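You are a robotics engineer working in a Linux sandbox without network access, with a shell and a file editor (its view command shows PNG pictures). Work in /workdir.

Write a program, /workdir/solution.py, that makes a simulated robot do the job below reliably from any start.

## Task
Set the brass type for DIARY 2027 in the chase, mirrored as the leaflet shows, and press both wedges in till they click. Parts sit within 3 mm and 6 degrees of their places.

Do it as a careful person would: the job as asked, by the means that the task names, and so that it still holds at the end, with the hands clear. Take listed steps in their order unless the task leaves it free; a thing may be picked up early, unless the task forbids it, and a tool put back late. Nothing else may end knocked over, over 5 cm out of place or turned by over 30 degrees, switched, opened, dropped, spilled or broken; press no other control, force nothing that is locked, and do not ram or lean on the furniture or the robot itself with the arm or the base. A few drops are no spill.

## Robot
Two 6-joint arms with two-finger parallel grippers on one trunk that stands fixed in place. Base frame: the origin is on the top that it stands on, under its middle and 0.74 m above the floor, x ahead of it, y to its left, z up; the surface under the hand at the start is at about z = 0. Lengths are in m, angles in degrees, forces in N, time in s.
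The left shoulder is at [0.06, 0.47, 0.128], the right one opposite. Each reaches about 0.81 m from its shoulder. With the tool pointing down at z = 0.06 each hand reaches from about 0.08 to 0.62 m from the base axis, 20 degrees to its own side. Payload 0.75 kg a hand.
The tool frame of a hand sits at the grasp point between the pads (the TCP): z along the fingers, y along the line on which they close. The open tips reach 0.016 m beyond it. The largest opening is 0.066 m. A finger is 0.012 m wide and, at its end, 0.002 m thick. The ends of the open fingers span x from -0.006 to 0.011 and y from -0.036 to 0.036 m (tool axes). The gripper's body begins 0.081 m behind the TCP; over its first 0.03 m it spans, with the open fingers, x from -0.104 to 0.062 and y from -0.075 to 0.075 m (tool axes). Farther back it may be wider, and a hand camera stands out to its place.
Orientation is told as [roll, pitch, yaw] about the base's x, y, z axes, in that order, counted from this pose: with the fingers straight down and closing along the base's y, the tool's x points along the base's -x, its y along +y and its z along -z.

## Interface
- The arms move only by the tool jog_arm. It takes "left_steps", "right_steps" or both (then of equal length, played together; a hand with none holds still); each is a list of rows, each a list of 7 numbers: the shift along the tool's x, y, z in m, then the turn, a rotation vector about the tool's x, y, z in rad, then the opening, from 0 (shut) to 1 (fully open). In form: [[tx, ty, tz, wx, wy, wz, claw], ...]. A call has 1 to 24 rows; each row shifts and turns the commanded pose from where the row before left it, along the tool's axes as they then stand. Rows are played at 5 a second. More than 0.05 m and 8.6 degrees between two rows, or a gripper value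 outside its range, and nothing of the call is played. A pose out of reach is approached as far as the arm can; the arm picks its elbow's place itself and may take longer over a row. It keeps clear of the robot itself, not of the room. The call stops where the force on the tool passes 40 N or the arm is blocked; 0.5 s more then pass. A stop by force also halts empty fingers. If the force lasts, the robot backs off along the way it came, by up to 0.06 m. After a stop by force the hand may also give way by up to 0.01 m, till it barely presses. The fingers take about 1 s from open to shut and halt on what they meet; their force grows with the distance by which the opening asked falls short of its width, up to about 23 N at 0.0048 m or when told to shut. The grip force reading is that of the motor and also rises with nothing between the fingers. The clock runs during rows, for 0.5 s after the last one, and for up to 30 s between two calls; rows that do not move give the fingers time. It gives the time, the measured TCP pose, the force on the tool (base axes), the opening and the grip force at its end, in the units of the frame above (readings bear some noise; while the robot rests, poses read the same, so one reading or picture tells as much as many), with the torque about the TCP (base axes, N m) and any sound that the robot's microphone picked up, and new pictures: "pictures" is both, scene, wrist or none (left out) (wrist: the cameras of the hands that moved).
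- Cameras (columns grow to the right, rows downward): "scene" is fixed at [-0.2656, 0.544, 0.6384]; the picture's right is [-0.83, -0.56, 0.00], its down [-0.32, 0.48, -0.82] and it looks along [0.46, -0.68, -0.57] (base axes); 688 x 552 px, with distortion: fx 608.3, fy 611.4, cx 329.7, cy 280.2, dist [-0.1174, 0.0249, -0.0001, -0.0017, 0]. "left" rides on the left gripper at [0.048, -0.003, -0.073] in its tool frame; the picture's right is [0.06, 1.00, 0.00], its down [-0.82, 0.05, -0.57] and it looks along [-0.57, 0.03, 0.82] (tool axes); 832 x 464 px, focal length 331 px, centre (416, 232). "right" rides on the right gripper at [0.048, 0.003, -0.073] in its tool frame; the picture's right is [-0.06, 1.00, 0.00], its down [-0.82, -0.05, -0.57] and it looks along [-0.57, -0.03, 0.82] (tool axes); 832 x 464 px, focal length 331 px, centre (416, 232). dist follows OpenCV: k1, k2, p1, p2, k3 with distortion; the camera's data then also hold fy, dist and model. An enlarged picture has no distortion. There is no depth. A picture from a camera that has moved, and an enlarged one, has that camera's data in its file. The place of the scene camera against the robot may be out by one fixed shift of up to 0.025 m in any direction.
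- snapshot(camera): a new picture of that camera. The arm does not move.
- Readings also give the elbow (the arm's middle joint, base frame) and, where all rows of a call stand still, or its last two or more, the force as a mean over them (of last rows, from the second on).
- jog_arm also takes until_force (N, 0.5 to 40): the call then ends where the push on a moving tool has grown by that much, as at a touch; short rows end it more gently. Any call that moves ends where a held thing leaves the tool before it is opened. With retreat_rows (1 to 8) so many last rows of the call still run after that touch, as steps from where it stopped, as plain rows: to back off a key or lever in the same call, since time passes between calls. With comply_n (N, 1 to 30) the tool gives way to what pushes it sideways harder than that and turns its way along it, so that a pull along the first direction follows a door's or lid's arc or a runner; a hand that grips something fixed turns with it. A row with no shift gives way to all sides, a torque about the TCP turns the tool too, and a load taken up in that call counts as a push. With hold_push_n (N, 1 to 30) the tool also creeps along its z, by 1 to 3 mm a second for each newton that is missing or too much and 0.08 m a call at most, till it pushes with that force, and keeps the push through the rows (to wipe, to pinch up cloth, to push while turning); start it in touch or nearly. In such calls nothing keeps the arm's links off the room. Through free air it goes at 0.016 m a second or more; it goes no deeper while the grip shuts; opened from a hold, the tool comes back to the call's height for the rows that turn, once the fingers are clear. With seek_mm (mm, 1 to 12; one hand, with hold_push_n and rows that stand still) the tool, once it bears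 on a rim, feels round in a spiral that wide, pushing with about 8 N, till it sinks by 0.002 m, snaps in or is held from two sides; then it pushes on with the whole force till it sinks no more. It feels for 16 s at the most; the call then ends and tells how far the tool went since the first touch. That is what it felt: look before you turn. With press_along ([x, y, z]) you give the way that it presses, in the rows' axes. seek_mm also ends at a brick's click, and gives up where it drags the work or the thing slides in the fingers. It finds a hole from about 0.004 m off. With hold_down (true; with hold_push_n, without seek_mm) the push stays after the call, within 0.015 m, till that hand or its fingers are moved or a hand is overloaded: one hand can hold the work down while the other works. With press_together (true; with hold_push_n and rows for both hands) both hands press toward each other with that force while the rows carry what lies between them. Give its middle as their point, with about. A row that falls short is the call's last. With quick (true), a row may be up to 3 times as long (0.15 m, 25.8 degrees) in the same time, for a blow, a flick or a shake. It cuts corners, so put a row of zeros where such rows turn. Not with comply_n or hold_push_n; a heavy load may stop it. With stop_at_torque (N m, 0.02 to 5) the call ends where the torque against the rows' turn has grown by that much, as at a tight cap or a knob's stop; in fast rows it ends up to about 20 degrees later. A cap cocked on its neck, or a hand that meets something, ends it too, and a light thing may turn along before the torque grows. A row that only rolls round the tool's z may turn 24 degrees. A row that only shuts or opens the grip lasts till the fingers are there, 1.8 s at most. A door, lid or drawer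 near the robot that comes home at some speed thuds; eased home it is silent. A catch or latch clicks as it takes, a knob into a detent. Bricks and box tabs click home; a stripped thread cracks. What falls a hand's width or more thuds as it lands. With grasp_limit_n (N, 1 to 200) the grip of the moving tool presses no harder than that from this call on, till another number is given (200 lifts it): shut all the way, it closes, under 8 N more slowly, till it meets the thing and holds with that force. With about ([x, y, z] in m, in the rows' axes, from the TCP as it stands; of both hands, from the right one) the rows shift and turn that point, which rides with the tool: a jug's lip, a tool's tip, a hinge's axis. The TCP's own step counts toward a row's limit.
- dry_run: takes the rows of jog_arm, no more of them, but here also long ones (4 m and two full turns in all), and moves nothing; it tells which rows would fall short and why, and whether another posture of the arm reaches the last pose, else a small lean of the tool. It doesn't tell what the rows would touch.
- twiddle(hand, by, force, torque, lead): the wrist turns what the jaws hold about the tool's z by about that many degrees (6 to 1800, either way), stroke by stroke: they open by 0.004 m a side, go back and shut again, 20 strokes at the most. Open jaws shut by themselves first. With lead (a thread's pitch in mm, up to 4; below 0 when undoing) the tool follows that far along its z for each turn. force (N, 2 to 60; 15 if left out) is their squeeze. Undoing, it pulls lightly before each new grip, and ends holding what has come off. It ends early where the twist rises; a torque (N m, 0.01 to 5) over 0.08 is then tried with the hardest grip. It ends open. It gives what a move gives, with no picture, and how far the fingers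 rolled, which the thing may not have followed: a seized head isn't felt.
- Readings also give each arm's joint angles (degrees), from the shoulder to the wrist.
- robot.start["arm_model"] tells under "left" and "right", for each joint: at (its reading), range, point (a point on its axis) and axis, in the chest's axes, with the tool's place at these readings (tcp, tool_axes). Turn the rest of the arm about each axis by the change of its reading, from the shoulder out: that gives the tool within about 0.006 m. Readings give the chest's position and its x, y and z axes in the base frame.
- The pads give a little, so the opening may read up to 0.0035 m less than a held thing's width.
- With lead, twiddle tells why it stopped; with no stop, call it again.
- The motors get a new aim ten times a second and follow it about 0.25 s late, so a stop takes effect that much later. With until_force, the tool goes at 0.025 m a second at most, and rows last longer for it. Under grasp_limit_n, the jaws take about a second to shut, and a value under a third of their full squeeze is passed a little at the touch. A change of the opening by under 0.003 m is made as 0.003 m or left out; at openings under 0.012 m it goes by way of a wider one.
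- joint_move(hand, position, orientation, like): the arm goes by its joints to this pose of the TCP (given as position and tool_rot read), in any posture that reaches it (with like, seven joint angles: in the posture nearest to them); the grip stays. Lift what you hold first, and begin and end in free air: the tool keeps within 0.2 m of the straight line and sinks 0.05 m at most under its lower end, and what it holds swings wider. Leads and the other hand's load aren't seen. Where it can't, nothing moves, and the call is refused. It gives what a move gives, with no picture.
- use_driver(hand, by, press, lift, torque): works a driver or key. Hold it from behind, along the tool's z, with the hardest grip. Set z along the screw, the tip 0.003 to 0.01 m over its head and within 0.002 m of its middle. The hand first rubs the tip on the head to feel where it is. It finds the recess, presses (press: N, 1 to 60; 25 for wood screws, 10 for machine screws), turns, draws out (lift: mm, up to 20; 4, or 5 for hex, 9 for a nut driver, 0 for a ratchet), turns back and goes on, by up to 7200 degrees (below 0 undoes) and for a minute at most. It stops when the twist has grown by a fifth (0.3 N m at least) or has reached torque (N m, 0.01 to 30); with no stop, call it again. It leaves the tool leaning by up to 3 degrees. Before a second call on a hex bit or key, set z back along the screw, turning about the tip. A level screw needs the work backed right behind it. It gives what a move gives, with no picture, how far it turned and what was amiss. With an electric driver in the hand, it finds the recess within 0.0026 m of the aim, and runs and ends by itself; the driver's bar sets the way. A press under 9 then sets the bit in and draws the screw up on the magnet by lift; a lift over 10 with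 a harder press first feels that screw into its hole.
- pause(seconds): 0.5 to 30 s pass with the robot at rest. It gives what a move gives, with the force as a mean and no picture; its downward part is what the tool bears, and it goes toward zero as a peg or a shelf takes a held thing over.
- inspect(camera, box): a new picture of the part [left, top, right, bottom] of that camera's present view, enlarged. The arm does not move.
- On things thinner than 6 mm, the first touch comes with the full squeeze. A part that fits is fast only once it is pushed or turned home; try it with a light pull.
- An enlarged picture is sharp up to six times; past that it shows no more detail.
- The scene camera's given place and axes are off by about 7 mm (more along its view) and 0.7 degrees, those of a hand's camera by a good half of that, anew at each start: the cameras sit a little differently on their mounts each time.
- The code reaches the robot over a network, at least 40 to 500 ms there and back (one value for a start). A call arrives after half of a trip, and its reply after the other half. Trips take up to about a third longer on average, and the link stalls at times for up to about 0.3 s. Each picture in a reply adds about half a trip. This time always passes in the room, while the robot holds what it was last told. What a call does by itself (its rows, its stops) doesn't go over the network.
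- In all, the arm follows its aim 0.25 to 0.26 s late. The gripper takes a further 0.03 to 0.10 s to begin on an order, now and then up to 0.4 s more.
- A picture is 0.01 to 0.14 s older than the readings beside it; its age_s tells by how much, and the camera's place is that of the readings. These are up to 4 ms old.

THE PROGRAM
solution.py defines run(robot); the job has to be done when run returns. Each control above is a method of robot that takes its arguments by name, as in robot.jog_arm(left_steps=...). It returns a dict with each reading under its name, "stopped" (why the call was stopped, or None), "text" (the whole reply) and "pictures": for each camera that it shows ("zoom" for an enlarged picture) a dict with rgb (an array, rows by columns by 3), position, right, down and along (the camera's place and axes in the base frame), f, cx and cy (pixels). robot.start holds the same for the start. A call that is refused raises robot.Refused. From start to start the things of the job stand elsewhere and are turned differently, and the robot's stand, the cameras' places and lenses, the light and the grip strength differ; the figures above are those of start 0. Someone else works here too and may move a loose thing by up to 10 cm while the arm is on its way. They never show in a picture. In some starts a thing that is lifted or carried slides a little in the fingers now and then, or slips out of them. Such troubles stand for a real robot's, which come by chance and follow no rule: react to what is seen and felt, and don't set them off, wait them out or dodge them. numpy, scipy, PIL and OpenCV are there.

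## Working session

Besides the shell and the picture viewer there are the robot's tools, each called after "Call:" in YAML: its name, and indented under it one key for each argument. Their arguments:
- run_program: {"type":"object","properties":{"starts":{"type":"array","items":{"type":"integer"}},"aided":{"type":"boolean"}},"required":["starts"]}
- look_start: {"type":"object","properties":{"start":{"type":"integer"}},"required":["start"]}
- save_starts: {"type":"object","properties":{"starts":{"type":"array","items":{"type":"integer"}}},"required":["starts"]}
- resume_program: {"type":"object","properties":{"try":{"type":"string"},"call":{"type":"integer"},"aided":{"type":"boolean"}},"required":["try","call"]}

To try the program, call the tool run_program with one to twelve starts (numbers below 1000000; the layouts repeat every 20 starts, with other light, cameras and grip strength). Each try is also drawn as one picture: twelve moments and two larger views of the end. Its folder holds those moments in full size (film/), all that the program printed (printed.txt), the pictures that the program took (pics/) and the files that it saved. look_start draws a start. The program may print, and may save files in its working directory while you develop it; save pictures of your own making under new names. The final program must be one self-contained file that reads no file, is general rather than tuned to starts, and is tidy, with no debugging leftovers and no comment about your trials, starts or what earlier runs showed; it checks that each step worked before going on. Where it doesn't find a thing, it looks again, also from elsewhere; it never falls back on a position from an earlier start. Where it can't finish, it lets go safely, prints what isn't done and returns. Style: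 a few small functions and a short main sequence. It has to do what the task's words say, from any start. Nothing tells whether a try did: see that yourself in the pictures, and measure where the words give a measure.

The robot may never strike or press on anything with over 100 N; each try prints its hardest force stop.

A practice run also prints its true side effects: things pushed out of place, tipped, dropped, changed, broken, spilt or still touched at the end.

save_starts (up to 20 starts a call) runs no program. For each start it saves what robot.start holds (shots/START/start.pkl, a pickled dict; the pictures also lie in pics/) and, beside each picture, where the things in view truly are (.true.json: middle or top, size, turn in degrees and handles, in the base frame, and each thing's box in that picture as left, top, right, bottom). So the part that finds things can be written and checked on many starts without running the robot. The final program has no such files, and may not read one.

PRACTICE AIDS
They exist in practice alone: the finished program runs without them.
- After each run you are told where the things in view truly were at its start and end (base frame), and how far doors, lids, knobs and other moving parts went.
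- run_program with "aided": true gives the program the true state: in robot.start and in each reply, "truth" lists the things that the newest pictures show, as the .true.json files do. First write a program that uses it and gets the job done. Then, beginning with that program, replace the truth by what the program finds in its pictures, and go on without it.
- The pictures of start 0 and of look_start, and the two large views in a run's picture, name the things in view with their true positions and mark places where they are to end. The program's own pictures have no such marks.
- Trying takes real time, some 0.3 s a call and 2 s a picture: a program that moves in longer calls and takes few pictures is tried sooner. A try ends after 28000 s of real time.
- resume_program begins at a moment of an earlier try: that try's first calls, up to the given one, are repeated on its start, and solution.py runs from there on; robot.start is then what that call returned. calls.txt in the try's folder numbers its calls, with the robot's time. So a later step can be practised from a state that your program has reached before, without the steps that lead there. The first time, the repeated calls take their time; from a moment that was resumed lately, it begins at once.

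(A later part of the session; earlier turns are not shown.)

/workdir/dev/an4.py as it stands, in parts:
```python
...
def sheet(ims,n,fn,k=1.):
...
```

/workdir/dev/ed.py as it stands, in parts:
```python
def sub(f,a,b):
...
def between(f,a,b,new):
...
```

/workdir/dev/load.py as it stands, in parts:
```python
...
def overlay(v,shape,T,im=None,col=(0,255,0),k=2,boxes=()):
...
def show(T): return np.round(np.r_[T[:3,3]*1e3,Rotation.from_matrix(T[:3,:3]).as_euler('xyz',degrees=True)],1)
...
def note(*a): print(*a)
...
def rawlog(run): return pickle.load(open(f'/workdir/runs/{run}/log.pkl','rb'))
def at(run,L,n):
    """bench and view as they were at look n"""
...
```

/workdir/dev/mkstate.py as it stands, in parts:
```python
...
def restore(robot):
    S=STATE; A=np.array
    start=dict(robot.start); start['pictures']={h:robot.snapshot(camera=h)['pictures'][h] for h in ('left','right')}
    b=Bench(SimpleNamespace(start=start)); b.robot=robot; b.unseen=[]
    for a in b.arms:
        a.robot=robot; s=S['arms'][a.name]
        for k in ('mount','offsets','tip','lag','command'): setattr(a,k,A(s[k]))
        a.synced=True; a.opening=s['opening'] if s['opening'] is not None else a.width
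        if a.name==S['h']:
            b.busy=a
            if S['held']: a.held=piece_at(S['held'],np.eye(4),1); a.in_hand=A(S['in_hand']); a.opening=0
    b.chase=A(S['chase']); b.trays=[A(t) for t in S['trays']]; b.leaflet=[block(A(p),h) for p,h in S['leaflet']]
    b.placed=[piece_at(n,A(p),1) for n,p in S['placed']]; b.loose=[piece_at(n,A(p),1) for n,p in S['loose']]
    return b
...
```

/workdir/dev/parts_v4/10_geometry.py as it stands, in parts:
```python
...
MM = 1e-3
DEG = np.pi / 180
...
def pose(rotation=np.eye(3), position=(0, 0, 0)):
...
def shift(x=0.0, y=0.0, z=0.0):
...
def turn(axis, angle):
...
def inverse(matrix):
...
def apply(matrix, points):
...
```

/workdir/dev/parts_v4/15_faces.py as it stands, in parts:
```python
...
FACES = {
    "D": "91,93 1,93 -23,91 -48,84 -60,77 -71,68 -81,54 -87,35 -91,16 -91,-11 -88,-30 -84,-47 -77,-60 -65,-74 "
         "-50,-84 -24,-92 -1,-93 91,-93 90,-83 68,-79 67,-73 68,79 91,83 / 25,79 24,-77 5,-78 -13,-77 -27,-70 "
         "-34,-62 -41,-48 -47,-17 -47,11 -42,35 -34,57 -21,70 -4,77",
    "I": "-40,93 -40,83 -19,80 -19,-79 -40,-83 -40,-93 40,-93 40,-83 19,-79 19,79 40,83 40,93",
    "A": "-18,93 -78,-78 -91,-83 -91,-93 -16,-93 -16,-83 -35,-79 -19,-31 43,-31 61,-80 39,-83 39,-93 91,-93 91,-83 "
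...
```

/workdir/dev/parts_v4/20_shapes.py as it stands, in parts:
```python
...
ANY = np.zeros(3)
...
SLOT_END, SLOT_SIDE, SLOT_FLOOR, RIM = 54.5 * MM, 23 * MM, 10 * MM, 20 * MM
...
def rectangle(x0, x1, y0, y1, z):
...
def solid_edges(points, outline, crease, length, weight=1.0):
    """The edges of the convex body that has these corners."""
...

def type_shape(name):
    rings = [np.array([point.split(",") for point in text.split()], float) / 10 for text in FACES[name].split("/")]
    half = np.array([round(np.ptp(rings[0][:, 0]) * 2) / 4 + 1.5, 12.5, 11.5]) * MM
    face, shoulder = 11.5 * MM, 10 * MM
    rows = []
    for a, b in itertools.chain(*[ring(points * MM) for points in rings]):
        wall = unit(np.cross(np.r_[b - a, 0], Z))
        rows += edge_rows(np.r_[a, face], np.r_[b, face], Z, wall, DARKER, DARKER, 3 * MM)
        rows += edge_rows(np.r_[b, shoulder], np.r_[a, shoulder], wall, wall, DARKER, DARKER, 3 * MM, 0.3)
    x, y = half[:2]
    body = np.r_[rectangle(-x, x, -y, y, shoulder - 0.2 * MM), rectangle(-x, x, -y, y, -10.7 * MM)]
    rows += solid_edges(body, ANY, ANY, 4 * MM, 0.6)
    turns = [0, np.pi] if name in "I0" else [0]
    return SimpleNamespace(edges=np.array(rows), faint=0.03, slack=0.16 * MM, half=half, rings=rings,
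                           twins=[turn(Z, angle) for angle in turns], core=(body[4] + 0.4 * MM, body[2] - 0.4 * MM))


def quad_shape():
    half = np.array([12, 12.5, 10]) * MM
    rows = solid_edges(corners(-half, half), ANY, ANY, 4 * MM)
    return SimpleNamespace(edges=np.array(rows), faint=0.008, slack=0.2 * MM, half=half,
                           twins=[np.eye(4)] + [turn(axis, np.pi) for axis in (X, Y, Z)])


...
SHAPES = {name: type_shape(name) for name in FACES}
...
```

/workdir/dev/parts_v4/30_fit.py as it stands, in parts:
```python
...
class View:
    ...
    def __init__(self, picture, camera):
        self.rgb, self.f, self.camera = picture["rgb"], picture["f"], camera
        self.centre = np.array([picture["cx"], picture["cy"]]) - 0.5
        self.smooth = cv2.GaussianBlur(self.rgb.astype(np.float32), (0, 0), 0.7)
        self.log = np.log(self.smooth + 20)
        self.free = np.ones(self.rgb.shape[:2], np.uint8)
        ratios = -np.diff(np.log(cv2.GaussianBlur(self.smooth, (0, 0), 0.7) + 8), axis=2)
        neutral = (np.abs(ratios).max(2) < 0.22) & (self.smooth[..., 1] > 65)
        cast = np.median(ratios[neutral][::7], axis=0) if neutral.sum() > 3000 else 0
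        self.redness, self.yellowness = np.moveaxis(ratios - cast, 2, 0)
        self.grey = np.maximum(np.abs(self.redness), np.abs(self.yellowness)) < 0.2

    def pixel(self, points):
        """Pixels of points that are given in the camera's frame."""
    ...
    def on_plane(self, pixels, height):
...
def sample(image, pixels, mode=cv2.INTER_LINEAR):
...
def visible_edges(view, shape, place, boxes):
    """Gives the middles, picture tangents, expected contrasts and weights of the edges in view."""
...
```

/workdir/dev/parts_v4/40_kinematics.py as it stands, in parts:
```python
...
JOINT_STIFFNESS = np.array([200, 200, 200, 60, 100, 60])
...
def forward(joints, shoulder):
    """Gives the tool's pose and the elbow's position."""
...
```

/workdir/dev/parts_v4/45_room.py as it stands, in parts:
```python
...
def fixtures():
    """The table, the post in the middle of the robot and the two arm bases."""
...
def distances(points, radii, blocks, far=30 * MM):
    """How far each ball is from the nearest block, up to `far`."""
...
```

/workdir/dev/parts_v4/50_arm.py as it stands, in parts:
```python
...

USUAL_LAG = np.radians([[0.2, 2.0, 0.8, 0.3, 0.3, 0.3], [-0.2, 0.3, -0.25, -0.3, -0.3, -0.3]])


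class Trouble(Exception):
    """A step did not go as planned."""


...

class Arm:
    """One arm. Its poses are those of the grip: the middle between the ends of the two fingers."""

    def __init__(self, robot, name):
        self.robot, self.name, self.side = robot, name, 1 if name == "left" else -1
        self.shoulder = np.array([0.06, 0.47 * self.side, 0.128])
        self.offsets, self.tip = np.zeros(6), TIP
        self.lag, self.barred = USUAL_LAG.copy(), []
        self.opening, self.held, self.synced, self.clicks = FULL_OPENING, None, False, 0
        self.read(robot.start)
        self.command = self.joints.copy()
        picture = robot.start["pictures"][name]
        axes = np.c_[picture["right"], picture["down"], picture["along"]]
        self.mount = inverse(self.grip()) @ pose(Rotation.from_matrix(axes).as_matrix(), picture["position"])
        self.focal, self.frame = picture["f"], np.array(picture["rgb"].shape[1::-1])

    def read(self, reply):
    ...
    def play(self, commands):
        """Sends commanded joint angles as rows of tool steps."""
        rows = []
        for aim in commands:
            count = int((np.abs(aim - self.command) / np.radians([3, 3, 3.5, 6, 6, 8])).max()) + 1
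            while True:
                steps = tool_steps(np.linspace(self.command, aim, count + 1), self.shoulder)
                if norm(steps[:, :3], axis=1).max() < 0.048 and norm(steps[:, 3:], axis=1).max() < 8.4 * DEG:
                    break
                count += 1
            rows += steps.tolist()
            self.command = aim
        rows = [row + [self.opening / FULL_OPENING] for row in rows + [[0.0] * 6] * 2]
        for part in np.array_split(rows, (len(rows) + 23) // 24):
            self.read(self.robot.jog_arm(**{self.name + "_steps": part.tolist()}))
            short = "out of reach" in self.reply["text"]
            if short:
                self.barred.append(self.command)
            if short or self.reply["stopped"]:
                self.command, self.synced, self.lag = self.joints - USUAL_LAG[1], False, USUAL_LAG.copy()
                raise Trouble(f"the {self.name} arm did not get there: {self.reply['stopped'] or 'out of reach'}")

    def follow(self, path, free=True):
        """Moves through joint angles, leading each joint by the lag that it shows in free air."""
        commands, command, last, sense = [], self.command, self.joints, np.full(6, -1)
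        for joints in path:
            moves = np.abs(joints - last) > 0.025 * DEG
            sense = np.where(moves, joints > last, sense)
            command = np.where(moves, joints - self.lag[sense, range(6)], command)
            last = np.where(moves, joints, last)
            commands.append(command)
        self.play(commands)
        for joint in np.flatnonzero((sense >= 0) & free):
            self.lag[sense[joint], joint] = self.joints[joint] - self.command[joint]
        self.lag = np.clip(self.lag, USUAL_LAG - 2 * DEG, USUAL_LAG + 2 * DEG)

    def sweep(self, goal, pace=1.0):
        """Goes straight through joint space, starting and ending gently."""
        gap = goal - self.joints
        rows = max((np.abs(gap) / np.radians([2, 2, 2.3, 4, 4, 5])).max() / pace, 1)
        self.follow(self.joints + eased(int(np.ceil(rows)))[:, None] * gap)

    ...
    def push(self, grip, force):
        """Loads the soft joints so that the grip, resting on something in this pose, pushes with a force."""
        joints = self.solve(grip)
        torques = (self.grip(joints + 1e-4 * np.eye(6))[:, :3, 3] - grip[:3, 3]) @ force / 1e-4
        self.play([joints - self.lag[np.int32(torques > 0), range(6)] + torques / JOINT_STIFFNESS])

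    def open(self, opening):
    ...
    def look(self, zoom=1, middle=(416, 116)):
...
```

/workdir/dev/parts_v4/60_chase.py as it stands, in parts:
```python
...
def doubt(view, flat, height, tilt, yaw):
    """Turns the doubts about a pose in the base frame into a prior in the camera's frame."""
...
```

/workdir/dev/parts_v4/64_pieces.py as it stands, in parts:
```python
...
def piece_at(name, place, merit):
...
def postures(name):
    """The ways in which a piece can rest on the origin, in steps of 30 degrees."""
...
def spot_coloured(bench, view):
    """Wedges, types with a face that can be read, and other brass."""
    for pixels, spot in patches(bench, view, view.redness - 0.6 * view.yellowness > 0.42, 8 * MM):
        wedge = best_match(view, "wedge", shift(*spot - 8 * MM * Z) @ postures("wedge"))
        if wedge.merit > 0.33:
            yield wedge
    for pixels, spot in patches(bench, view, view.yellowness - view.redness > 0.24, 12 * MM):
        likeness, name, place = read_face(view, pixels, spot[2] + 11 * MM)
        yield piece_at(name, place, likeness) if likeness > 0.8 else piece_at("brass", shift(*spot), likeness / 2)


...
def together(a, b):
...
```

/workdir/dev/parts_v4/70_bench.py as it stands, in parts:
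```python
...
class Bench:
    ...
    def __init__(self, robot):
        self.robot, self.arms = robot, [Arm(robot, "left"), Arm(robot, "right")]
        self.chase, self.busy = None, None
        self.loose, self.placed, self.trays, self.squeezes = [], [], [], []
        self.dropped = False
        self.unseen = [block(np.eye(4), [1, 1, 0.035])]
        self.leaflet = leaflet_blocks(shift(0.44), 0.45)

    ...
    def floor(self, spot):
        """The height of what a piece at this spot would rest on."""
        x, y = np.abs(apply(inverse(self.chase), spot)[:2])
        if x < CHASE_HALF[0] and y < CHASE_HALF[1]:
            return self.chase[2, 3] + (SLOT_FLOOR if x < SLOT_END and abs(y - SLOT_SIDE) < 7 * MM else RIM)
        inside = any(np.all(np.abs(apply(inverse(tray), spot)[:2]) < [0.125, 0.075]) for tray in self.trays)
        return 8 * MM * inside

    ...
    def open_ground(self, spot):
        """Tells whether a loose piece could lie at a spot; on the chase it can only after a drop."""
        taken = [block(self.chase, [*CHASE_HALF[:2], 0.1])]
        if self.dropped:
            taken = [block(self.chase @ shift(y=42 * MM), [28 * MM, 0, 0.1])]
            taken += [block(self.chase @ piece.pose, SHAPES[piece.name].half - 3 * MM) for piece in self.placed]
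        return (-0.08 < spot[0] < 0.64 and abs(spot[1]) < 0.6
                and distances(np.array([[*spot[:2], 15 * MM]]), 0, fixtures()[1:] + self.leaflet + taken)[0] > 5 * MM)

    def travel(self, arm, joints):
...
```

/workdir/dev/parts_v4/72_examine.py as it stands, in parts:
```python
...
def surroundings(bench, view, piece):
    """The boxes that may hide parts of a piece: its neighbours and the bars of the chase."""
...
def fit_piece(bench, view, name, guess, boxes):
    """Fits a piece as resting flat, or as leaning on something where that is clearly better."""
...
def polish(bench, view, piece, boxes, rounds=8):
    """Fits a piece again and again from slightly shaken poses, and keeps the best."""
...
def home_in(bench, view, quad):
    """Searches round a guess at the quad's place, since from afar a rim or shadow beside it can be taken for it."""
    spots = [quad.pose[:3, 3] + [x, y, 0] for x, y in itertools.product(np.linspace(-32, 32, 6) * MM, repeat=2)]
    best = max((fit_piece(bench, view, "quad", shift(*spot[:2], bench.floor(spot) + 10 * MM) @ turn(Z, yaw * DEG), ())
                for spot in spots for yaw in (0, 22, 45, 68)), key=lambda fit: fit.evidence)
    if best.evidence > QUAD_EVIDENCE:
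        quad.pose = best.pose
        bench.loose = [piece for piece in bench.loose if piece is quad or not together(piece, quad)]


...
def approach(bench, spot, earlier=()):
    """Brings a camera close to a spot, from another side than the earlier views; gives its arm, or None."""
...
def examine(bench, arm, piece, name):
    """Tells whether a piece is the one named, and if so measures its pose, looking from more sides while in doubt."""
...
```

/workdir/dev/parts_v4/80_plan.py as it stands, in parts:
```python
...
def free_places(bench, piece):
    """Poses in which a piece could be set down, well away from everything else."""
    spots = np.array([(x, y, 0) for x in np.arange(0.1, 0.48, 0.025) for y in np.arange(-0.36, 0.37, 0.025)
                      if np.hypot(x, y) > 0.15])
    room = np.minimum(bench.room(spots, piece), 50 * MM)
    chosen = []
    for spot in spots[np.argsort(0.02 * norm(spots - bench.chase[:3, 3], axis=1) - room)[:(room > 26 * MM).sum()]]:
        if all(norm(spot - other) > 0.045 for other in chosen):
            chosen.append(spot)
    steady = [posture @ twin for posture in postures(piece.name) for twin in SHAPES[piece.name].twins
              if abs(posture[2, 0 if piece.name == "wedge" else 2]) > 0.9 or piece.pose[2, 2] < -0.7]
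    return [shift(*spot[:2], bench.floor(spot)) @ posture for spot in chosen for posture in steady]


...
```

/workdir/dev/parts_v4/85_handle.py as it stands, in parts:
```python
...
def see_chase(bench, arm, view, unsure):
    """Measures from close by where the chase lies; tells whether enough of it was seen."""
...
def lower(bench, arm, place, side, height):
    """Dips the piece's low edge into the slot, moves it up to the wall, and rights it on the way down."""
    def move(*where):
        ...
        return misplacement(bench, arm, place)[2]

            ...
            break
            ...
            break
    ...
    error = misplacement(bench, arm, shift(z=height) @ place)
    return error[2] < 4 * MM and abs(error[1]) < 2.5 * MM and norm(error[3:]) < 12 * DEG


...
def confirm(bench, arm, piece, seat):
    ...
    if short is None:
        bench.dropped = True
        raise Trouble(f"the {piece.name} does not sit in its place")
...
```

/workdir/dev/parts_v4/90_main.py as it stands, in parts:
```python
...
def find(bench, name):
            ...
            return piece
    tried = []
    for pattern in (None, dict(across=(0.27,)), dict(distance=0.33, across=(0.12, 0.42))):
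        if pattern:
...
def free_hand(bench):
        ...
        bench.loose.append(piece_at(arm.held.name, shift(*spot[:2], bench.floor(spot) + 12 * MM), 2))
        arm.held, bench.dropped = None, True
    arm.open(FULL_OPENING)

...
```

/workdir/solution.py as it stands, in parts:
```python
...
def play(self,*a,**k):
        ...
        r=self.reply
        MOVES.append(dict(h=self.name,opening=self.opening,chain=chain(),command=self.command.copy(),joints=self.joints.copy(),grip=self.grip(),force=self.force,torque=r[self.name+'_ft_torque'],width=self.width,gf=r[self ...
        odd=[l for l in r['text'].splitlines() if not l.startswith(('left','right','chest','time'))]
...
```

```bash
cd /workdir && grep -h -m1 -A0 "held thing left" runs/021_start56/notes.txt | cut -c1-300; cat > /tmp/e1.py <<'E'
exec(open('/workdir/dev/ed.py').read())
f='/workdir/parts/50_arm.py'
between(f,'USUAL_LAG = ','class Trouble','')
sub(f,'''class Arm:
''','''def lag_causes(joints, sense):
    """For each joint: a constant, the torque of the arm's weight, the sense of its last move, and their product."""
    tools, elbows = forward(joints + 1e-4 * np.eye(7, 6), 0)
    moment = elbows[:, 2] + tools[:, 2] @ [-0.018, 0, -0.228, 1.5]
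    torque = 9.8 * (moment[:6] - moment[6]) / 1e-4
    return np.c_[np.ones(6), torque, sense, sense * np.abs(torque)]


class Lag:
    """Learns, with a Kalman filter, how far weight and friction leave each joint off its command."""

    def __init__(self):
        self.terms = np.radians([[0, 0, -0.12, 0], [0.1, -0.15, -0.5, -0.07], [0, -0.12, -0.25, -0.05],
                                 [0, -0.4, -0.1, -0.05], [0, -0.3, -0.2, 0], [0, 0, -0.1, 0]])
        self.doubt = np.tile(np.diag(np.radians([0.3, 0.03, 0.15, 0.02]) ** 2), (6, 1, 1))
        self.joints, self.sense, self.leftover = np.zeros((3, 6))

    def expected(self, joints, sense):
        nearness = (sense == self.sense) * np.exp(-np.abs(joints - self.joints) / DEG)
        return (lag_causes(joints, sense) * self.terms).sum(1) + nearness * self.leftover

    def learn(self, joints, sense, lag):
        causes = lag_causes(joints, sense) * np.abs(sense)[:, None]
        self.doubt[:, 0, 0] += (0.06 * DEG) ** 2 + (0.005 * (joints - self.joints)) ** 2
        spread = np.einsum("jab,jb->ja", self.doubt, causes)
        gain = spread / ((causes * spread).sum(1) + (0.22 * DEG) ** 2)[:, None]
        self.terms += gain * np.clip(lag - (causes * self.terms).sum(1), -DEG, DEG)[:, None]
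        self.doubt -= gain[:, :, None] * spread[:, None]
        self.joints, self.sense, self.leftover = joints, sense, lag - (causes * self.terms).sum(1)


class Arm:
''')
sub(f,'self.lag, self.barred = USUAL_LAG.copy(), []','self.lag, self.barred = Lag(), []')
sub(f,'self.command, self.synced, self.lag = self.joints - USUAL_LAG[1], False, USUAL_LAG.copy()','self.command, self.synced = self.joints, False')
between(f,'    def follow(','    def sweep(','''    def follow(self, path, free=True):
        """Moves through joint angles, leading each joint by the lag that it shows in free air."""
        commands, command, last, sense = [], self.command, self.joints, np.zeros(6)
        for joints in path:
            moves = np.abs(joints - last) > 0.025 * DEG
            sense = np.where(moves, np.sign(joints - last), sense)
            command = np.where(moves, joints - self.lag.expected(joints, sense), command)
            last = np.where(moves, joints, last)
            commands.append(command)
        self.play(commands)
        if free:
            self.lag.learn(self.joints, sense, self.joints - self.command)

''')
sub(f,'self.play([joints - self.lag[np.int32(torques > 0), range(6)] + torques / JOINT_STIFFNESS])','self.play([joints - self.lag.expected(joints, np.sign(torques)) + torques / JOINT_STIFFNESS])')
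sub('/workdir/dev/logging.inc','lag=self.lag.copy()','lag=self.lag.terms.copy()')
sub('/workdir/dev/mkstate.py',"for k in ('mount','offsets','tip','lag','command'): setattr(a,k,A(s[k]))","for k in ('mount','offsets','tip','command'): setattr(a,k,A(s[k]))\n        if np.shape(s['lag'])==(6,4): a.lag.terms=A(s['lag'])")
f='/workdir/parts/85_handle.py'
sub(f,'return error[2] < 4 * MM and abs','return error[2] < 3 * MM + height and abs')
E
python /tmp/e1.py && cat > /tmp/c.py <<'E'
exec(open('/workdir/dev/load.py').read())
D=pickle.load(open('/tmp/lagdata.pkl','rb')); d=list(D.values())[0]
for i in (3,50): print(lag_causes(d[i,0],np.ones(6))[:,1].round(3), d[i,4].round(3))
t=time.time()
for i in range(200): Lag().expected(d[3,0],np.ones(6))
print((time.time()-t)/200)
E
python /tmp/c.py; sed -n 262,280p runs/021_start68/notes.txt | cut -c1-150; sed -n 20,36p runs/021_start66/notes.txt | cut -c1-200;  sed -n 150,192p runs/021_start67/notes.txt | cut -c1-200
```

```text
   TEXT 525 ['stopped in row 9 (right hand): the held thing left the tool; the commanded pose is now the measured one']
[ 0.    -5.451 -4.364  0.212 -0.253  0.088] [ 0.    -5.452 -4.365  0.212 -0.254  0.088]
[ 0.    -8.334 -4.013  0.066  0.131 -0.001] [ 0.    -8.335 -4.013  0.066  0.131 -0.001]
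8.216738700866699e-05
   lower 1 [-0.7  5. ] [ 0.2 -1.6  6.8  6.8  0.3  0.3] [2.51 2.03 7.55]
   lower 1 [0. 3.] [-0.8 -1.3  8.1  0.2  0.6  0.3] [ 2.85  0.57 10.  ]
   held 144 0.48 0.48 35 [-0.   0.  -0.  -0.1  0.   0. ] 0.0238
   chase 144 0.51 24 [0.01 0.06 0.   0.01 0.02 0.09]
   held 145 0.49 0.5 35 [ 0.   0.2 -0.1  0.3 -0.3  0.1] 0.0238
   chase 145 0.52 53 [-0.42  0.06  0.48 -0.07 -0.12  0.13]
   held 146 0.59 0.59 35 [-0.  -0.   0.1  0.2 -0.   0.1] 0.0238
   chase 146 0.49 21 [ 0.26 -0.06 -0.27  0.04  0.17 -0.25]
   held 147 0.53 0.54 35 [ 0.  -0.   0.1  0.1  0.2  0.1] 0.0238
   chase 147 0.48 18 [ 0.12 -0.36  0.05  0.01 -0.03  0.03]
   error [-0.23  0.25 -0.48  0.18  0.35  0.38]
   lower 1 [4.  9.7] [-0.1 -0.1  9.8  8.7 -0.1 -0.2] [-1.06  1.96  0.69]
   lower 1 [-2.   9.7] [-0.2 -2.9 10.3  9.5 -0.2 -0.3] [-3.32  6.95  2.08]
   lower 1 [-0.7  5. ] [-0.8 -1.6  6.8  7.   0.3 -0.1] [ 2.51 -0.52  6.22]
   lower 1 [0. 3.] [-1.9 -0.9  8.1  0.3  0.7  0.3] [1.41 0.95 8.96]
   held 148 0.43 0.44 35 [-0.   0.  -0.   0.1 -0.  -0. ] 0.0238
   chase 148 0.49 24 [ 0.17  0.29 -0.13  0.01  0.01  0.08]
TROUBLE the wedge does not go into its slot 1174 1068
   held 149 0.56 0.59 35 [ 0.2 -0.1 -0.6 -0.2  0.6 -0.2] 0.0238
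   chase 35 0.38 47 [-0.06 -0.13  0.03 -0.02 -0.04 -0.08]
   home [-1.6  0.1  1.6 -0.  -0.1  0.3] [ 2.17 -3.53 -1.92]
   home [ 0.3  0.1  1.3 -0.  -0.1  0.3] [ 3.11 -4.01 -2.  ]
   chase 36 0.35 82 [-0.08  0.32  0.73 -0.02  0.11 -0.01]
   placed 36 D 0.59 [ 0.1  0.3 -0.4  0.   0.   0.1]
   examine I 38 [12.8 11.3  1.5  1.2 -0.4] [0.32 0.25 0.25 0.14 0.05] [277.5 327.3   6.3 -12.8  88.9 176.1]
   examine I 39 [31.8 26.7  6.7  0.4 -0.1] [0.28 0.29 0.34 0.09 0.14] [277.5 326.6   4.6 168.8  89.9  -2.6]
TROUBLE no hand can take the I where it lies 344 274
   chase 40 0.45 168 [ 0.15  0.07 -0.18 -0.09 -0.06  0.11]
   examine I 42 [11.   2.7  2.5  0.9  0.5] [0.39 0.34 0.34 0.23 0.18] [ 278.1  327.4    6.2   -1.    88.8 -172.3]
TROUBLE no hand can take the I where it lies 370 274
   chase 43 0.47 169 [-0.02 -0.17 -0.06  0.04  0.03 -0.22]
   examine I 45 [10.9  9.3  2.9  2.5] [0.38 0.29 0.37 0.33] [ 278.   327.6    6.6    5.6   87.5 -165.6]
   examine I 46 [32.1 10.   8.9  7. ] [0.34 0.2  0.45 0.29] [277.  328.2   6.7 156.8  89.9 -14.8]
I left [277.  328.2   6.7 156.8  89.9 -14.8] stop [-0.57 -0.08 -0.82] 410
   hover 47 0.34 [ 1.  -0.4 -0.5  0.   0.2  0.4]
   gripped 0.0243 [ 0.8 -0.   0.7 -0.   0.  -0. ]
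   held 92 0.51 0.51 50 [-0.   0.   0.  -0.1 -0.  -0.1] 0.0245
   chase 92 0.55 29 [-0.18 -0.03  0.22  0.02 -0.06  0.19]
   home [-0.6 -0.2 -0.  -0.1 -0.1  0.1] [1.93 5.91 3.12]
   chase 93 0.54 82 [ 0.36 -0.25 -0.32  0.08 -0.01 -0.14]
   placed 93 0 0.55 [-0.4 -0.   0.  -0.  -0.1  0.4]
   examine 2 95 [29.8] [0.5] [  50.2 -340.8   11.4    0.1    0.    27.6]
2 right [  50.2 -340.8   11.4    0.1    0.    27.6] stop [ 0.16 -0.3  -0.94] 739
   hover 96 0.61 [ 0.4  0.1  0.3 -0.1 -0.   0.2]
TROUBLE the right arm did not get there: out of reach 622 750
   chase 97 0.66 154 [-0.67  0.41  0.12 -0.07  0.01  0.01]
   examine 2 99 [32.7] [0.5] [  50.4 -341.7   11.    -0.2    0.2   27.7]
2 right [  50.4 -341.7   11.    -0.2    0.2   27.7] stop [ 0.26 -0.51 -0.82] 773
   hover 100 0.53 [ 0.2  0.5  0.5  0.1 -0.2 -0.1]
   gripped 0.0166 [-0.2  0.   0.9  0.  -0.  -0. ]
   held 101 0.64 0.65 41 [-0.4 -0.  -0.6 -0.1  0.2  0.1] 0.0166
   TEXT 796 ['stopped in row 12 (right hand): the held thing left the tool; the commanded pose is now the measured one']
TROUBLE the right arm did not get there: stopped in row 12 (right hand): the held thing left the tool; the commanded pose is now the measured one 622 796
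   chase 102 0.66 155 [-0.28 -0.21 -0.01 -0.    0.03 -0.02]
   examine 2 105 [21.6 20.5 15.2 14.1  4.5] [0.38 0.34 0.23 0.24 0.29] [  38.5 -234.7    9.9   65.3  -89.9  146.1]
   examine 2 106 [27.5 24.3 18.3 17.1  4.1] [0.38 0.34 0.24 0.23 0.29] [  38.5 -234.7    9.9   65.3  -89.9  146.1]
   examine 2 107 [57.2 40.9 26.2 24.4 12.7] [0.45 0.34 0.23 0.24 0.47] [  38.5 -234.9   10.1  168.5  -89.8   43.7]
2 right [  38.5 -234.9   10.1  168.5  -89.8   43.7] stop [ 0.54  0.34 -0.77] 834
   hover 108 0.3 [-0.6  0.7 -0.9  0.4 -0.3 -0.7]
   gripped 0.0245 [ 0.7 -0.   0.2  0.  -0.   0. ]
   held 109 0.25 0.42 16 [ 1.5 -0.  -2.6 -0.   5.6  0. ] 0.0245
   held 110 0.49 0.48 16 [ 0.   0.1  0.   0.   0.1 -0. ] 0.0245
   examine 2 112 [4.2 3.8 3.8 3.  2.1] [0.32 0.31 0.31 0.29 0.28] [270.6 -78.1   6.5 140.3  82.1  79.6]
   examine 2 113 [12.1  5.   4.4  4.2  4.1] [0.14 0.32 0.28 0.29 0.31] [ 243.1  -80.8    9.3  -81.9    0.3 -149.1]
TROUBLE the 2 can't be found 1047 1113
   chase 150 0.66 155 [ 0.5   0.12  0.07  0.01 -0.01 -0.  ]
   examine 2 152 [2.3 2.2 2.1 2.  1.8] [0.27 0.28 0.26 0.27 0.24] [269.6 -79.8   8.9 -21.2 -77.5  51.2]
2 left [269.6 -79.8   8.9 -21.2 -77.5  51.2] stop [-0.6  -0.42 -0.68] 1047
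   hover 153 0.31 [ -3.4  -8.9  -3.  -16.   17.8   2.5]
TROUBLE the 2 does not lie as it did 1160 1146
   chase 154 0.59 152 [-0.32  0.   -0.04 -0.05 -0.07 -0.05]
   examine 2 156 [ 2.3  2.1  0.9  0.3 -0.1] [0.25 0.25 0.23 0.19 0.2 ] [274.2 -81.9  11.4 180.   -0.2 119.5]
2 right [274.2 -81.9  11.4 180.   -0.2 119.5] stop [-0.4   0.71 -0.57] 1186
   hover 157 0.27 [ 1.6 -1.3  1.3 -0.2 -0.1 -3.1]
   gripped 0.0245 [ 0.3 -0.  -0.5 -0.   0.  -0. ]
   held 158 0.18 0.36 25 [ 0.3 -0.  -0.4 -0.1 -1.1  0.1] 0.0245
   held 159 0.36 0.27 25 [ 0.  -0.  -0.1  0.   0.   0. ] 0.0245
   examine 2 161 [6.6 6.2 2.2 2.2 1.7] [0.32 0.31 0.28 0.28 0.22] [375.9 -59.4   8.3 -82.8 -90.   -7.6]
   examine 2 162 [40.  20.1 11.4  9.9  5.5] [0.51 0.25 0.27 0.28 0.12] [ 376.6  -60.2    9.1 -176.5  -90.    86.7]
```

```bash
cd /workdir && cat dev/w.py | cut -c1-220; python dev/w.py 4 0.5 021_start67:106,107,108,109,110,111,112,113,152,156,161,162
```

```text
# usage: w.py cols scale run:n,n ...  (overlays held piece, chase and loose pieces as known after the look)
exec(open('/workdir/dev/load.py').read())
ims=[]
for spec in sys.argv[3:]:
    run,ns=spec.split(':'); L=rawlog(run)
    for n in map(int,ns.split(',')):
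        b,a,v=at(run,L,n); l=L[n]
        nx=L[n+1] if 'pic' in L[n+1] else l
        im=v.rgb.copy(); ch=nx['chase']; boxes=[(inverse(v.camera)@ch@T,-SHAPES[m].half,SHAPES[m].half) for m,T in l['placed']]
        if l['held']:
            T=inverse(a.mount)@(nx['in_hand'] if nx['held'] else l['in_hand']); overlay(v,SHAPES[l['held']],T,im,(0,255,255),1); boxes.append((T,-SHAPES[l['held']].half,SHAPES[l['held']].half))
        for m,T in nx['loose']:
            if m!='brass': overlay(v,SHAPES[m],inverse(v.camera)@T,im,(255,0,255),1)
        overlay(v,SHAPES['chase'],inverse(v.camera)@ch,im,(0,255,0),1,boxes)
        cv2.putText(im,f"{run[-2:]} {n} {l['chain'][:2][-1]}",(5,24),0,.8,(255,255,255),2); ims.append(im)
sheet(ims,int(sys.argv[1]),'pics/a.png',float(sys.argv[2]))
```

View /workdir/pics/a.png

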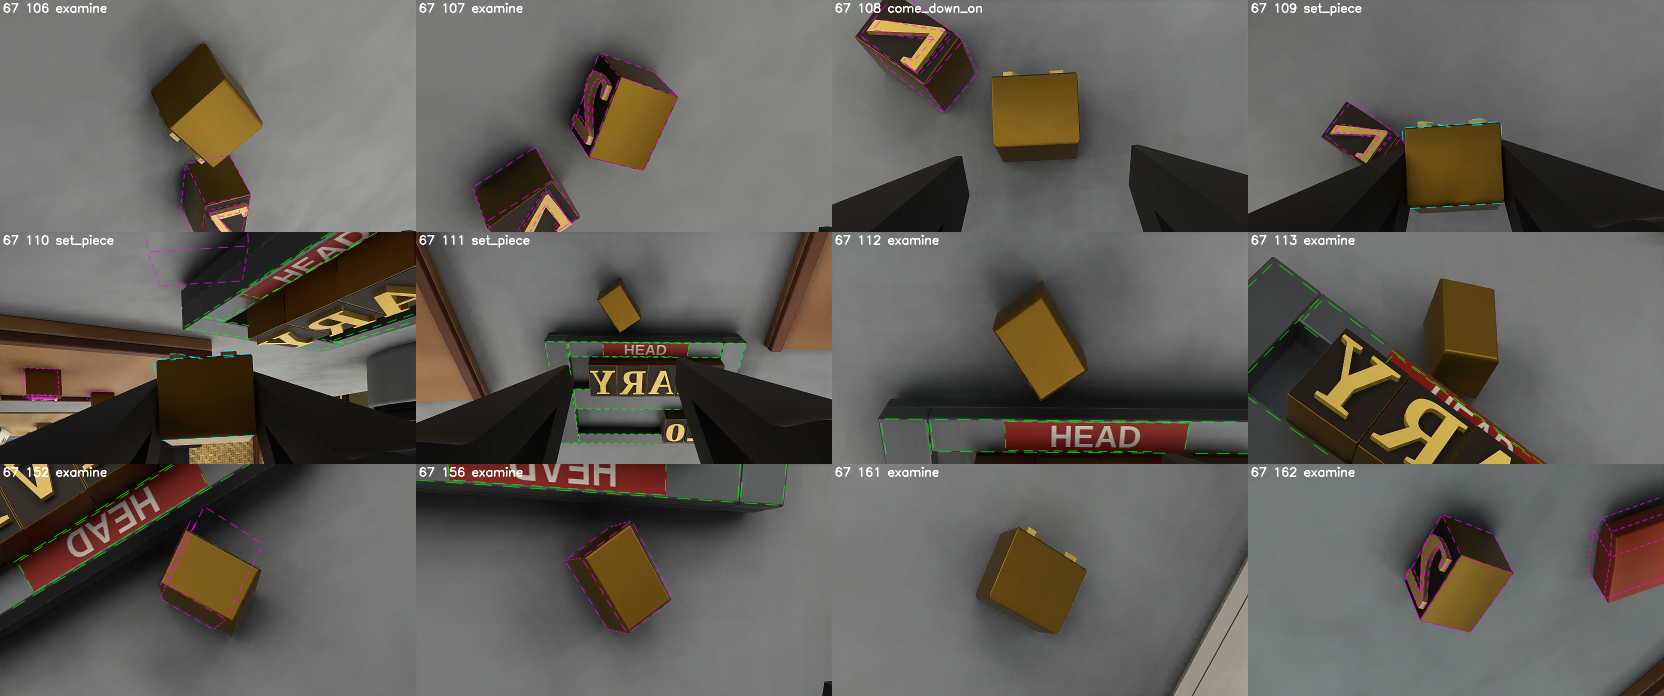

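```bash
cd /workdir && cat > /tmp/c.py <<'E'
exec(open('/workdir/dev/load.py').read())
run='021_start67'; L=rawlog(run); ims=[]
for n in (112,113,152,156):
    b,a,v=at(run,L,n); b.loose=[p for p in b.loose if norm(p.pose[:2,3]-[.273,-.081])>.02]
    pc=piece_at('brass',shift(.273,-.081,.0115),0); b.loose.append(pc); boxes=surroundings(b,v,pc)
    fits=[fit_piece(b,v,'2',shift(.273,-.081,0)@p,boxes) for p in postures('2') if p[2,2]<-.9]
    fits.sort(key=lambda f:-f.evidence)
    for f in fits[:3]: print(n,round(f.merit,2),round(f.evidence,1),show(f.pose))
    f=polish(b,v,fits[0],boxes); print('  ->',round(f.merit,2),round(f.evidence,1),show(f.pose))
    P,t,c,w=visible_edges(v,SHAPES['2'],inverse(v.camera)@f.pose,boxes); print(len(P),w.sum())
    im=overlay(v,SHAPES['2'],inverse(v.camera)@f.pose,None,(0,255,255),2,boxes); c=np.int32(v.pixel(apply(inverse(v.camera),f.pose[:3,3]))*2)
    ims.append(cv2.getRectSubPix(im,(600,600),tuple(map(float,c))))
sheet(ims,4,'pics/a.png',.65)
E
python /tmp/c.py
```

```text
112 0.2 -0.0 [ 272.7  -81.7   11.1 -180.     0.   119.5]
112 0.2 -0.0 [272.7 -81.7  11.1 180.   -0.  -60.5]
112 0.17 -0.7 [ 269.1  -78.1   11.4 -180.     0.    91.9]
  -> 0.27 2.0 [ 273.7  -82.2   11.4 -180.     0.   119.4]
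45 27.000000000000007
113 0.29 2.9 [ 277.   -81.6    9.9 -180.     0.1  -60.4]
113 0.29 2.4 [277.  -81.6   9.9 180.   -0.1 119.6]
113 0.24 1.1 [ 270.8  -80.2   11.  -177.9    2.9   31. ]
  -> 0.32 3.8 [277.4 -81.6   9.6 179.6   0.3 -60.1]
42 25.200000000000003
152 0.26 1.9 [ 274.6  -82.1   10.2 -179.9   -0.   119.7]
152 0.26 1.8 [274.6 -82.1  10.2 179.9   0.  -60.3]
152 0.14 -1.1 [269.1 -81.7  11.5 176.7   1.9 -29.2]
  -> 0.27 2.1 [ 274.9  -82.5   10.5 -179.9    0.   119.5]
45 27.000000000000007
156 0.25 1.6 [ 274.2  -82.    11.4 -179.9   -0.1  119.5]
156 0.25 1.4 [274.2 -82.   11.4 179.9   0.1 -60.5]
156 0.17 -0.9 [ 269.5  -79.4   11.6 -180.     0.1   29.3]
  -> 0.25 1.6 [ 274.2  -82.    11.4 -179.9   -0.1  119.5]
45 27.000000000000007
```

View /workdir/pics/a.png

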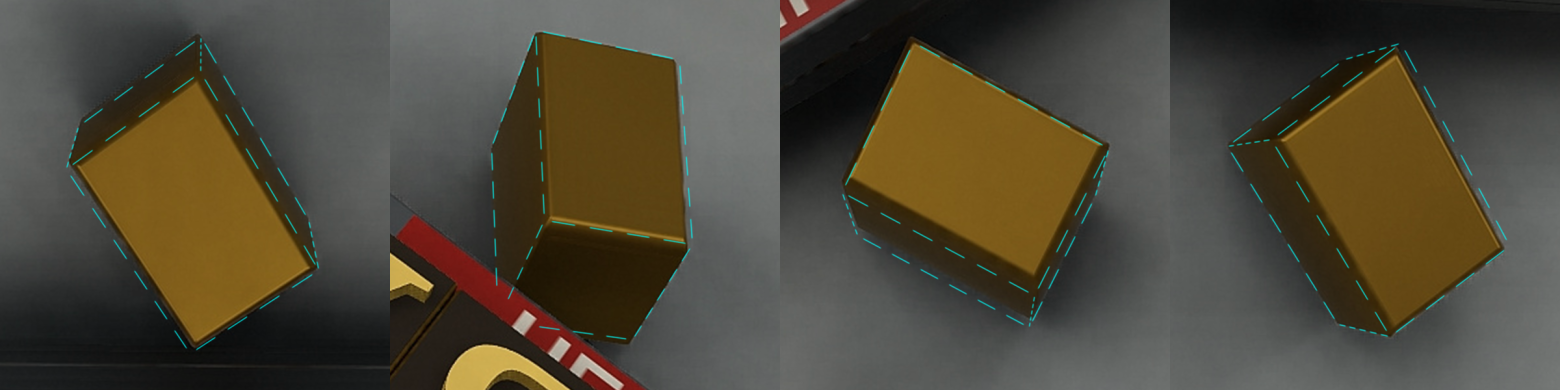

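```bash
cd /workdir && cat > /tmp/c.py <<'E'
exec(open('/workdir/dev/load.py').read())
src=open('parts/20_shapes.py').read(); ts=src[src.index('def type_shape'):src.index('def quad_shape')]
old='rows += solid_edges(body, ANY, ANY, 4 * MM, 0.6)'
def variant(new):
    g=dict(globals()); exec(ts.replace(old,new),g); return {n:g['type_shape'](n) for n in FACES}
def ch(c,zc=None,top=0.2): return f'c={c}*MM; rows += solid_edges(np.r_[rectangle(-x,x,-y,y,shoulder-{top}*MM),rectangle(-x,x,-y,y,-11.5*MM+{zc or c}*MM),rectangle(c-x,x-c,c-y,y-c,-11.5*MM)], ANY, ANY, 4 * MM, 0.6)'
V={'old':old,'c.6':ch(.6),'c.8':ch(.8),'c1':ch(1),'c1.2':ch(1.2),'c1/2':ch(1,2),'c.8/1.5':ch(.8,1.5)}
def P(x,y,z,r,p,w): return pose(Rotation.from_euler('xyz',[r,p,w],degrees=True).as_matrix(),np.array([x,y,z])*MM)
C=[('021_start67',n,'2',P(274,-82,11.4,180,0,119.5)) for n in (112,113,152,156)]+[('021_start67',n,'2',P(38.5,-234.9,9,168.5,-89.8,43.7)) for n in (105,106,107,108)]+[('021_start67',n,'2',P(376.6,-60.2,9.1,-176.5,-90,86.7)) for n in (161,162)]+[('021_start66',n,'I',P(277,328.2,6.7,156.8,89.9,-14.8)) for n in (38,42,45,46)]+[('021_start56',n,'2',P(232.8,-208.9,8.5,-47.9,89.9,119.7)) for n in (79,80,81)]+[('021_start56',85,'2',P(240.6,-70.6,10.2,0,0,36.6)),('021_start67',95,'2',P(50.2,-340.8,11.4,0,0,27.6))]
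Ls={r:rawlog(r) for r in {c[0] for c in C}}; S=[(at(r,Ls[r],n),nm,T) for r,n,nm,T in C]
for k,new in V.items():
    SHAPES.update(variant(new)); out=[]
    for (b,a,v),nm,T in S:
        pc=piece_at(nm,T,0); b.loose=[p for p in b.loose if not together(p,pc)]+[pc]
        f=polish(b,v,pc,surroundings(b,v,pc),4); out.append((f.merit,f.evidence))
    out=np.array(out); print(k,np.round(out[:,0]*100).astype(int),'\n      ',np.round(out[:,1]).astype(int),flush=True)
E
python /tmp/c.py
```

```text
old [27 29 27 25 38 28 44 31 32 51 38 43 39 34 33 30 31 49 50] 
       [ 2  2  2  2 21  3 29  4  7 33 13 11 11 21 20 15 18 33 30]
c.6 [27 32 26 23 39 32 47 35 34 51 33 35 37 33 32 31 27 49 50] 
       [ 3  4  2  2 23  8 32  6  8 33 13 10 12 21 20 16 16 33 30]
c.8 [30 31 31 27 38 31 46 34 37 51 32 37 37 34 33 31 29 49 50] 
       [ 4  4  5  3 23  8 31  6  9 33 13 11 12 21 20 16 17 33 30]
c1 [31 29 32 24 37 33 42 33 39 49 33 34 34 31 31 30 31 49 51] 
       [ 5  4  5  2 22  8 29  5 10 32 13 10 11 20 20 15 18 33 30]
c1.2 [23 26 26 24 35 32 40 32 38 47 32 36 30 38 29 30 30 49 51] 
       [ 1  2  3  2 21  8 28  5 10 32 13 11 10 23 19 15 17 33 30]
c1/2 [31 31 33 24 35 32 41 29 38 44 31 32 33 34 30 29 29 50 51] 
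       [ 5  4  6  2 22  8 28  4 10 31 13  9 11 21  5 15 17 33 30]
c.8/1.5 [29 33 31 28 37 31 43 31 38 44 33 35 36 32 30 29 27 50 52] 
       [ 4  5  5  3 22  7 30  5 10 31 13 10 12 21 19 15 16 33 31]
```

```bash
cd /workdir && python - <<'E'
s=open('/tmp/c.py').read()
i=s.index('def ch('); j=s.index('def P(')
s=s[:i]+'''def ch(c,dx,dy,top=0.2,bot=11.5): return f'c={c}*MM; x-={dx}*MM; y-={dy}*MM; rows += solid_edges(np.r_[rectangle(-x,x,-y,y,shoulder-{top}*MM),rectangle(-x,x,-y,y,-{bot}*MM+c),rectangle(c-x,x-c,c-y,y-c,-{bot}*MM)], ANY, ANY, 4 * MM, 0.6)'
V={str(a):ch(*a) for a in ((.8,.2,0),(.8,.4,0),(.8,.2,.2),(.8,0,.2),(.6,.3,.15),(.8,.2,.1,.2,11.2),(.8,.2,.1,.5))}
'''+s[j:]
open('/tmp/c.py','w').write(s)
E
python /tmp/c.py; python -c "
import json;d=json.load(open('/workdir/shots/0/pics/'+[f for f in __import__('os').listdir('/workdir/shots/0/pics') if 'scene' in f and 'true' in f][0]))
for t in (d if isinstance(d,list) else d['things']): print(t['name'],t.get('size'))"
```

```text
(0.8, 0.2, 0) [31 32 31 31 41 32 42 31 36 48 34 38 40 39 31 32 30 56 54] 
       [ 5  5  5  4 24  8 29  5  9 32 14 11 13 23 19 15 17 37 32]
(0.8, 0.4, 0) [34 34 36 39 42 38 39 31 35 44 35 41 41 42 32 35 27 52 58] 
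       [ 6  5  6  8 25 11 27  5  9 30 14 13 14 24 20 17 16 35 34]
(0.8, 0.2, 0.2) [31 31 31 31 39 35 40 27 33 49 30 35 33 41 37 32 22 51 50] 
       [ 5  4  5  5 23 10 27  3  8 32 12 11 11 24 22 16 13 34 30]
(0.8, 0, 0.2) [29 32 27 27 39 32 41 30 33 49 35 36 32 34 37 28 23 47 46] 
       [ 4  4  3  3 23  9 28  4  8 32 13 11 10 21 22 14 13 32 27]
(0.6, 0.3, 0.15) [28 43 29 29 37 39 42 29 32 48 32 38 37 39 35 32 21 50 54] 
       [ 3  9  4  4 22 12 29  4  7 32 13 12 12 22 21 16 13 34 32]
(0.8, 0.2, 0.1, 0.2, 11.2) [32 37 31 29 34 35 40 34 35 48 31 36 37 42 28 31 28 53 52] 
       [ 5  7  5  4 21  8 27  6  9 33 13 10 12 24 18 15 17 35 31]
(0.8, 0.2, 0.1, 0.5) [32 36 31 29 41 36 42 39 35 54 30 40 38 44 30 30 28 55 52] 
       [ 5  6  5  4 24  9 29  8  9 37 13 13 12 26 19 15 17 36 31]
type chase [0.141, 0.096, 0.02]
type letter d [0.021, 0.025, 0.023]
type letter i [0.011, 0.025, 0.023]
type letter a [0.021, 0.025, 0.023]
type letter r [0.021, 0.025, 0.023]
type letter y [0.02, 0.025, 0.023]
type figure two [0.018, 0.025, 0.023]
type figure nought [0.018, 0.025, 0.023]
type figure two [0.018, 0.025, 0.023]
type figure seven [0.018, 0.025, 0.023]
blank quad [0.024, 0.025, 0.02]
locking wedge [0.014, 0.025, 0.026]
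locking wedge [0.014, 0.025, 0.026]
leaflet [0.42, 0.193, 0.265]
type figure six [0.018, 0.025, 0.023]
type letter e [0.019, 0.025, 0.023]
```

```bash
cd /workdir && cat > /tmp/e2.py <<'E'
exec(open('/workdir/dev/ed.py').read())
f='/workdir/parts/20_shapes.py'
sub(f,'''    x, y = half[:2]
    body = np.r_[rectangle(-x, x, -y, y, shoulder - 0.2 * MM), rectangle(-x, x, -y, y, -10.7 * MM)]
''','''    x, y = half[:2] / MM - [0.3, 0.1]
    body = np.r_[rectangle(-x, x, -y, y, 9.5), rectangle(-x, x, -y, y, -10.7),
                 rectangle(0.8 - x, x - 0.8, 0.8 - y, y - 0.8, -11.5)] * MM
''')
sub(f,'core=(body[4] + 0.4 * MM, body[2] - 0.4 * MM))','core=(body[4] + 0.4 * MM, body[2] - 0.3 * MM))')
f='/workdir/parts/80_plan.py'
between(f,'    steady = [posture @ twin','    return [shift(*spot[:2], bench.floor(spot)) @ posture','''    up = piece.pose[2, :3]
    steady = [posture @ twin for posture in postures(piece.name) for twin in SHAPES[piece.name].twins
              if (abs(posture[2, 0]) if piece.name == "wedge" else posture[2, 2]) > 0.9
              or (posture @ twin)[2, :3] @ up > 0.9 or up[2] < -0.7]
''')
f='/workdir/parts/70_bench.py'
sub(f,'self.dropped = False','self.dropped = set()')
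sub(f,'''        x, y = np.abs(apply(inverse(self.chase), spot)[:2])
''','''        for piece in self.placed:
            half, offset = SHAPES[piece.name].half, apply(inverse(self.chase @ piece.pose), spot)
            if offset[2] > half[2] and np.all(np.abs(offset[:2]) < half[:2]):
                return spot[2] - offset[2] + half[2]
        x, y = np.abs(apply(inverse(self.chase), spot)[:2])
''')
sub(f,'[28 * MM, 0, 0.1]','[28 * MM, 0, 24 * MM]')
sub(f,'''        return (-0.08 < spot[0] < 0.64 and abs(spot[1]) < 0.6
                and distances(np.array([[*spot[:2], 15 * MM]]), 0, fixtures()[1:] + self.leaflet + taken)[0] > 5 * MM)
''','''        gap = distances(np.array([[*spot[:2], max(spot[2], 15 * MM)]]), 0, fixtures()[1:] + self.leaflet + taken)[0]
        return -0.08 < spot[0] < 0.64 and abs(spot[1]) < 0.6 and gap > 5 * MM
''')
f='/workdir/parts/64_pieces.py'
sub(f,'view.yellowness - view.redness > 0.24, 12 * MM','view.brass, 12 * MM')
f='/workdir/parts/30_fit.py'
sub(f,'''np.abs(self.yellowness)) < 0.2
''','''np.abs(self.yellowness)) < 0.2
        self.brass = self.yellowness - self.redness > 0.24
''')
f='/workdir/parts/72_examine.py'
sub(f,'shift(*spot[:2], bench.floor(spot) + 10 * MM) @ turn(Z, yaw * DEG), ())','shift(*spot[:2], bench.floor(spot + Z) + 10 * MM) @ turn(Z, yaw * DEG), ())')
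s=open(f).read()+'''

def oddest_spot(bench, view):
    """Where the chase shows brass that isn't set, or other faces than were set; gives how clearly, and the pixel."""
    plan = np.stack(np.meshgrid(np.arange(-80, 80), np.arange(-58, 58), 33), -1)[:, :, 0] * MM
    faces, bodies = np.zeros((2,) + plan.shape[:2], np.float32)
    for piece in (piece for piece in bench.placed if piece.name in FACES):
        shape, offsets = SHAPES[piece.name], (plan - piece.pose[:3, 3])[..., :2]
        bodies[np.all(np.abs(offsets) < shape.half[:2] + 4 * MM, axis=2)] = 1
        cv2.fillPoly(faces, [np.int32(16 * (points - offsets[0, 0] / MM)) for points in shape.rings], 1, shift=4)
    pixels = view.pixel(apply(inverse(view.camera) @ bench.chase, plan))
    seen, shine = sample(view.free, pixels, cv2.INTER_NEAREST), sample(view.brass * view.smooth[..., 1], pixels)
    lit = shine > 0.6 * np.percentile(np.r_[shine[faces * seen > 0], 0], 80)
    oddness = np.where(bodies, 2 * np.abs(cv2.GaussianBlur(lit - faces, (0, 0), 1.5)), shine > 0) * seen
    oddness = cv2.GaussianBlur(oddness, (0, 0), 6)
    return oddness.max(), pixels.reshape(-1, 2)[oddness.argmax()]


def search_chase(bench, name):
    """Looks for a dropped piece on the chase, where it can blend with the set ones; gives it, or None."""
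    for x in (30 * MM, -30 * MM):
        view = (approach(bench, apply(bench.chase, [x, 0, RIM])) or bench.busy).look(1.6)
        oddness, pixel = oddest_spot(bench, view) if see_chase(bench, view.arm, view, 2 * MM) else (0, None)
        note("   odd", view.number, round(float(oddness), 2))
        if oddness > 0.5:
            spot = view.on_plane(pixel, bench.floor(view.on_plane(pixel, 40 * MM)) + 15 * MM)
            piece = piece_at("brass", shift(*spot), 0)
            bench.loose = [other for other in bench.loose if not together(other, piece)] + [piece]
            if examine(bench, approach(bench, spot) or view.arm, piece, name):
                return piece
            bench.loose.pop()
'''
open(f,'w').write(s)
f='/workdir/parts/85_handle.py'
sub(f,'bench.dropped = True','bench.dropped.add(piece.name)')
f='/workdir/parts/90_main.py'
sub(f,'''        arm.held, bench.dropped = None, True
''','''        bench.dropped.add(arm.held.name)
        arm.held = None
''')
sub(f,'''    tried = []
''','''    fallen = name in bench.dropped and search_chase(bench, name)
    if fallen:
        return fallen
    tried = []
''')
E
python /tmp/e2.py && cat > /tmp/c.py <<'E'
exec(open('/workdir/dev/load.py').read())
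import os
for run in sorted(os.listdir('runs')):
    if run[:3] not in ('021',): continue
    L=rawlog(run); ns=[n for n,l in enumerate(L[:-1]) if 'find_chase_again' in l['chain'] and l['placed']][:2]
    for n in ns:
        b,a,v=at(run,L,n); b.chase=L[n+1]['chase']; s,px=oddest_spot(b,v)
        print(run,n,round(float(s),2),np.round(v.on_plane(px,b.floor(v.on_plane(px,.04))+.015)*1e3))
E
python /tmp/c.py; cat dev/p_exam.py | cut -c1-200 | head -30
```

```text
021_start56 77 0.25 [171.  77.  48.]
021_start56 98 0.31 [192.  83.  48.]
021_start63 122 0.3 [265.  43.  48.]
021_start65 84 0.61 [325.  24.  48.]
021_start66 40 0.16 [305.  18.  48.]
021_start66 43 0.18 [305.  19.  48.]
021_start67 97 0.35 [ 223. -122.   48.]
021_start67 102 0.35 [ 222. -120.   48.]
021_start68 60 0.15 [189. 119.  48.]
021_start68 150 0.31 [180.  68.  48.]
021_start70 63 0.23 [221. -52.  48.]
021_start81 68 0.26 [232. -35.  47.]
def run(robot):
    bench=Bench(robot)
    try:
        bench.park(bench.arms[1])
        calibrate(bench)
        TAG[0]='survey'; views=survey(bench); TAG[0]=''
        quads=spot_quads(bench,views,bench.loose)
        bench.loose+=quads[:1]
        for p in bench.loose: note(p.name,round(p.merit,2),show(p.pose))
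        todo=[p for p in bench.loose if p.name in ('quad','wedge','brass','0','7','I')]+quads[1:2]
        for p in todo:
            try:
                TAG[0]='exam '+p.name
                arm=approach(bench,p.pose[:3,3])
                ok=examine(bench,arm,p,'I' if p.name=='brass' else p.name)
                note(p.name,ok,show(p.pose))
            except Trouble as e: note('trouble',e)
    finally: dump(chase=bench.chase,trays=bench.trays,leaflet=bench.leaflet)
```

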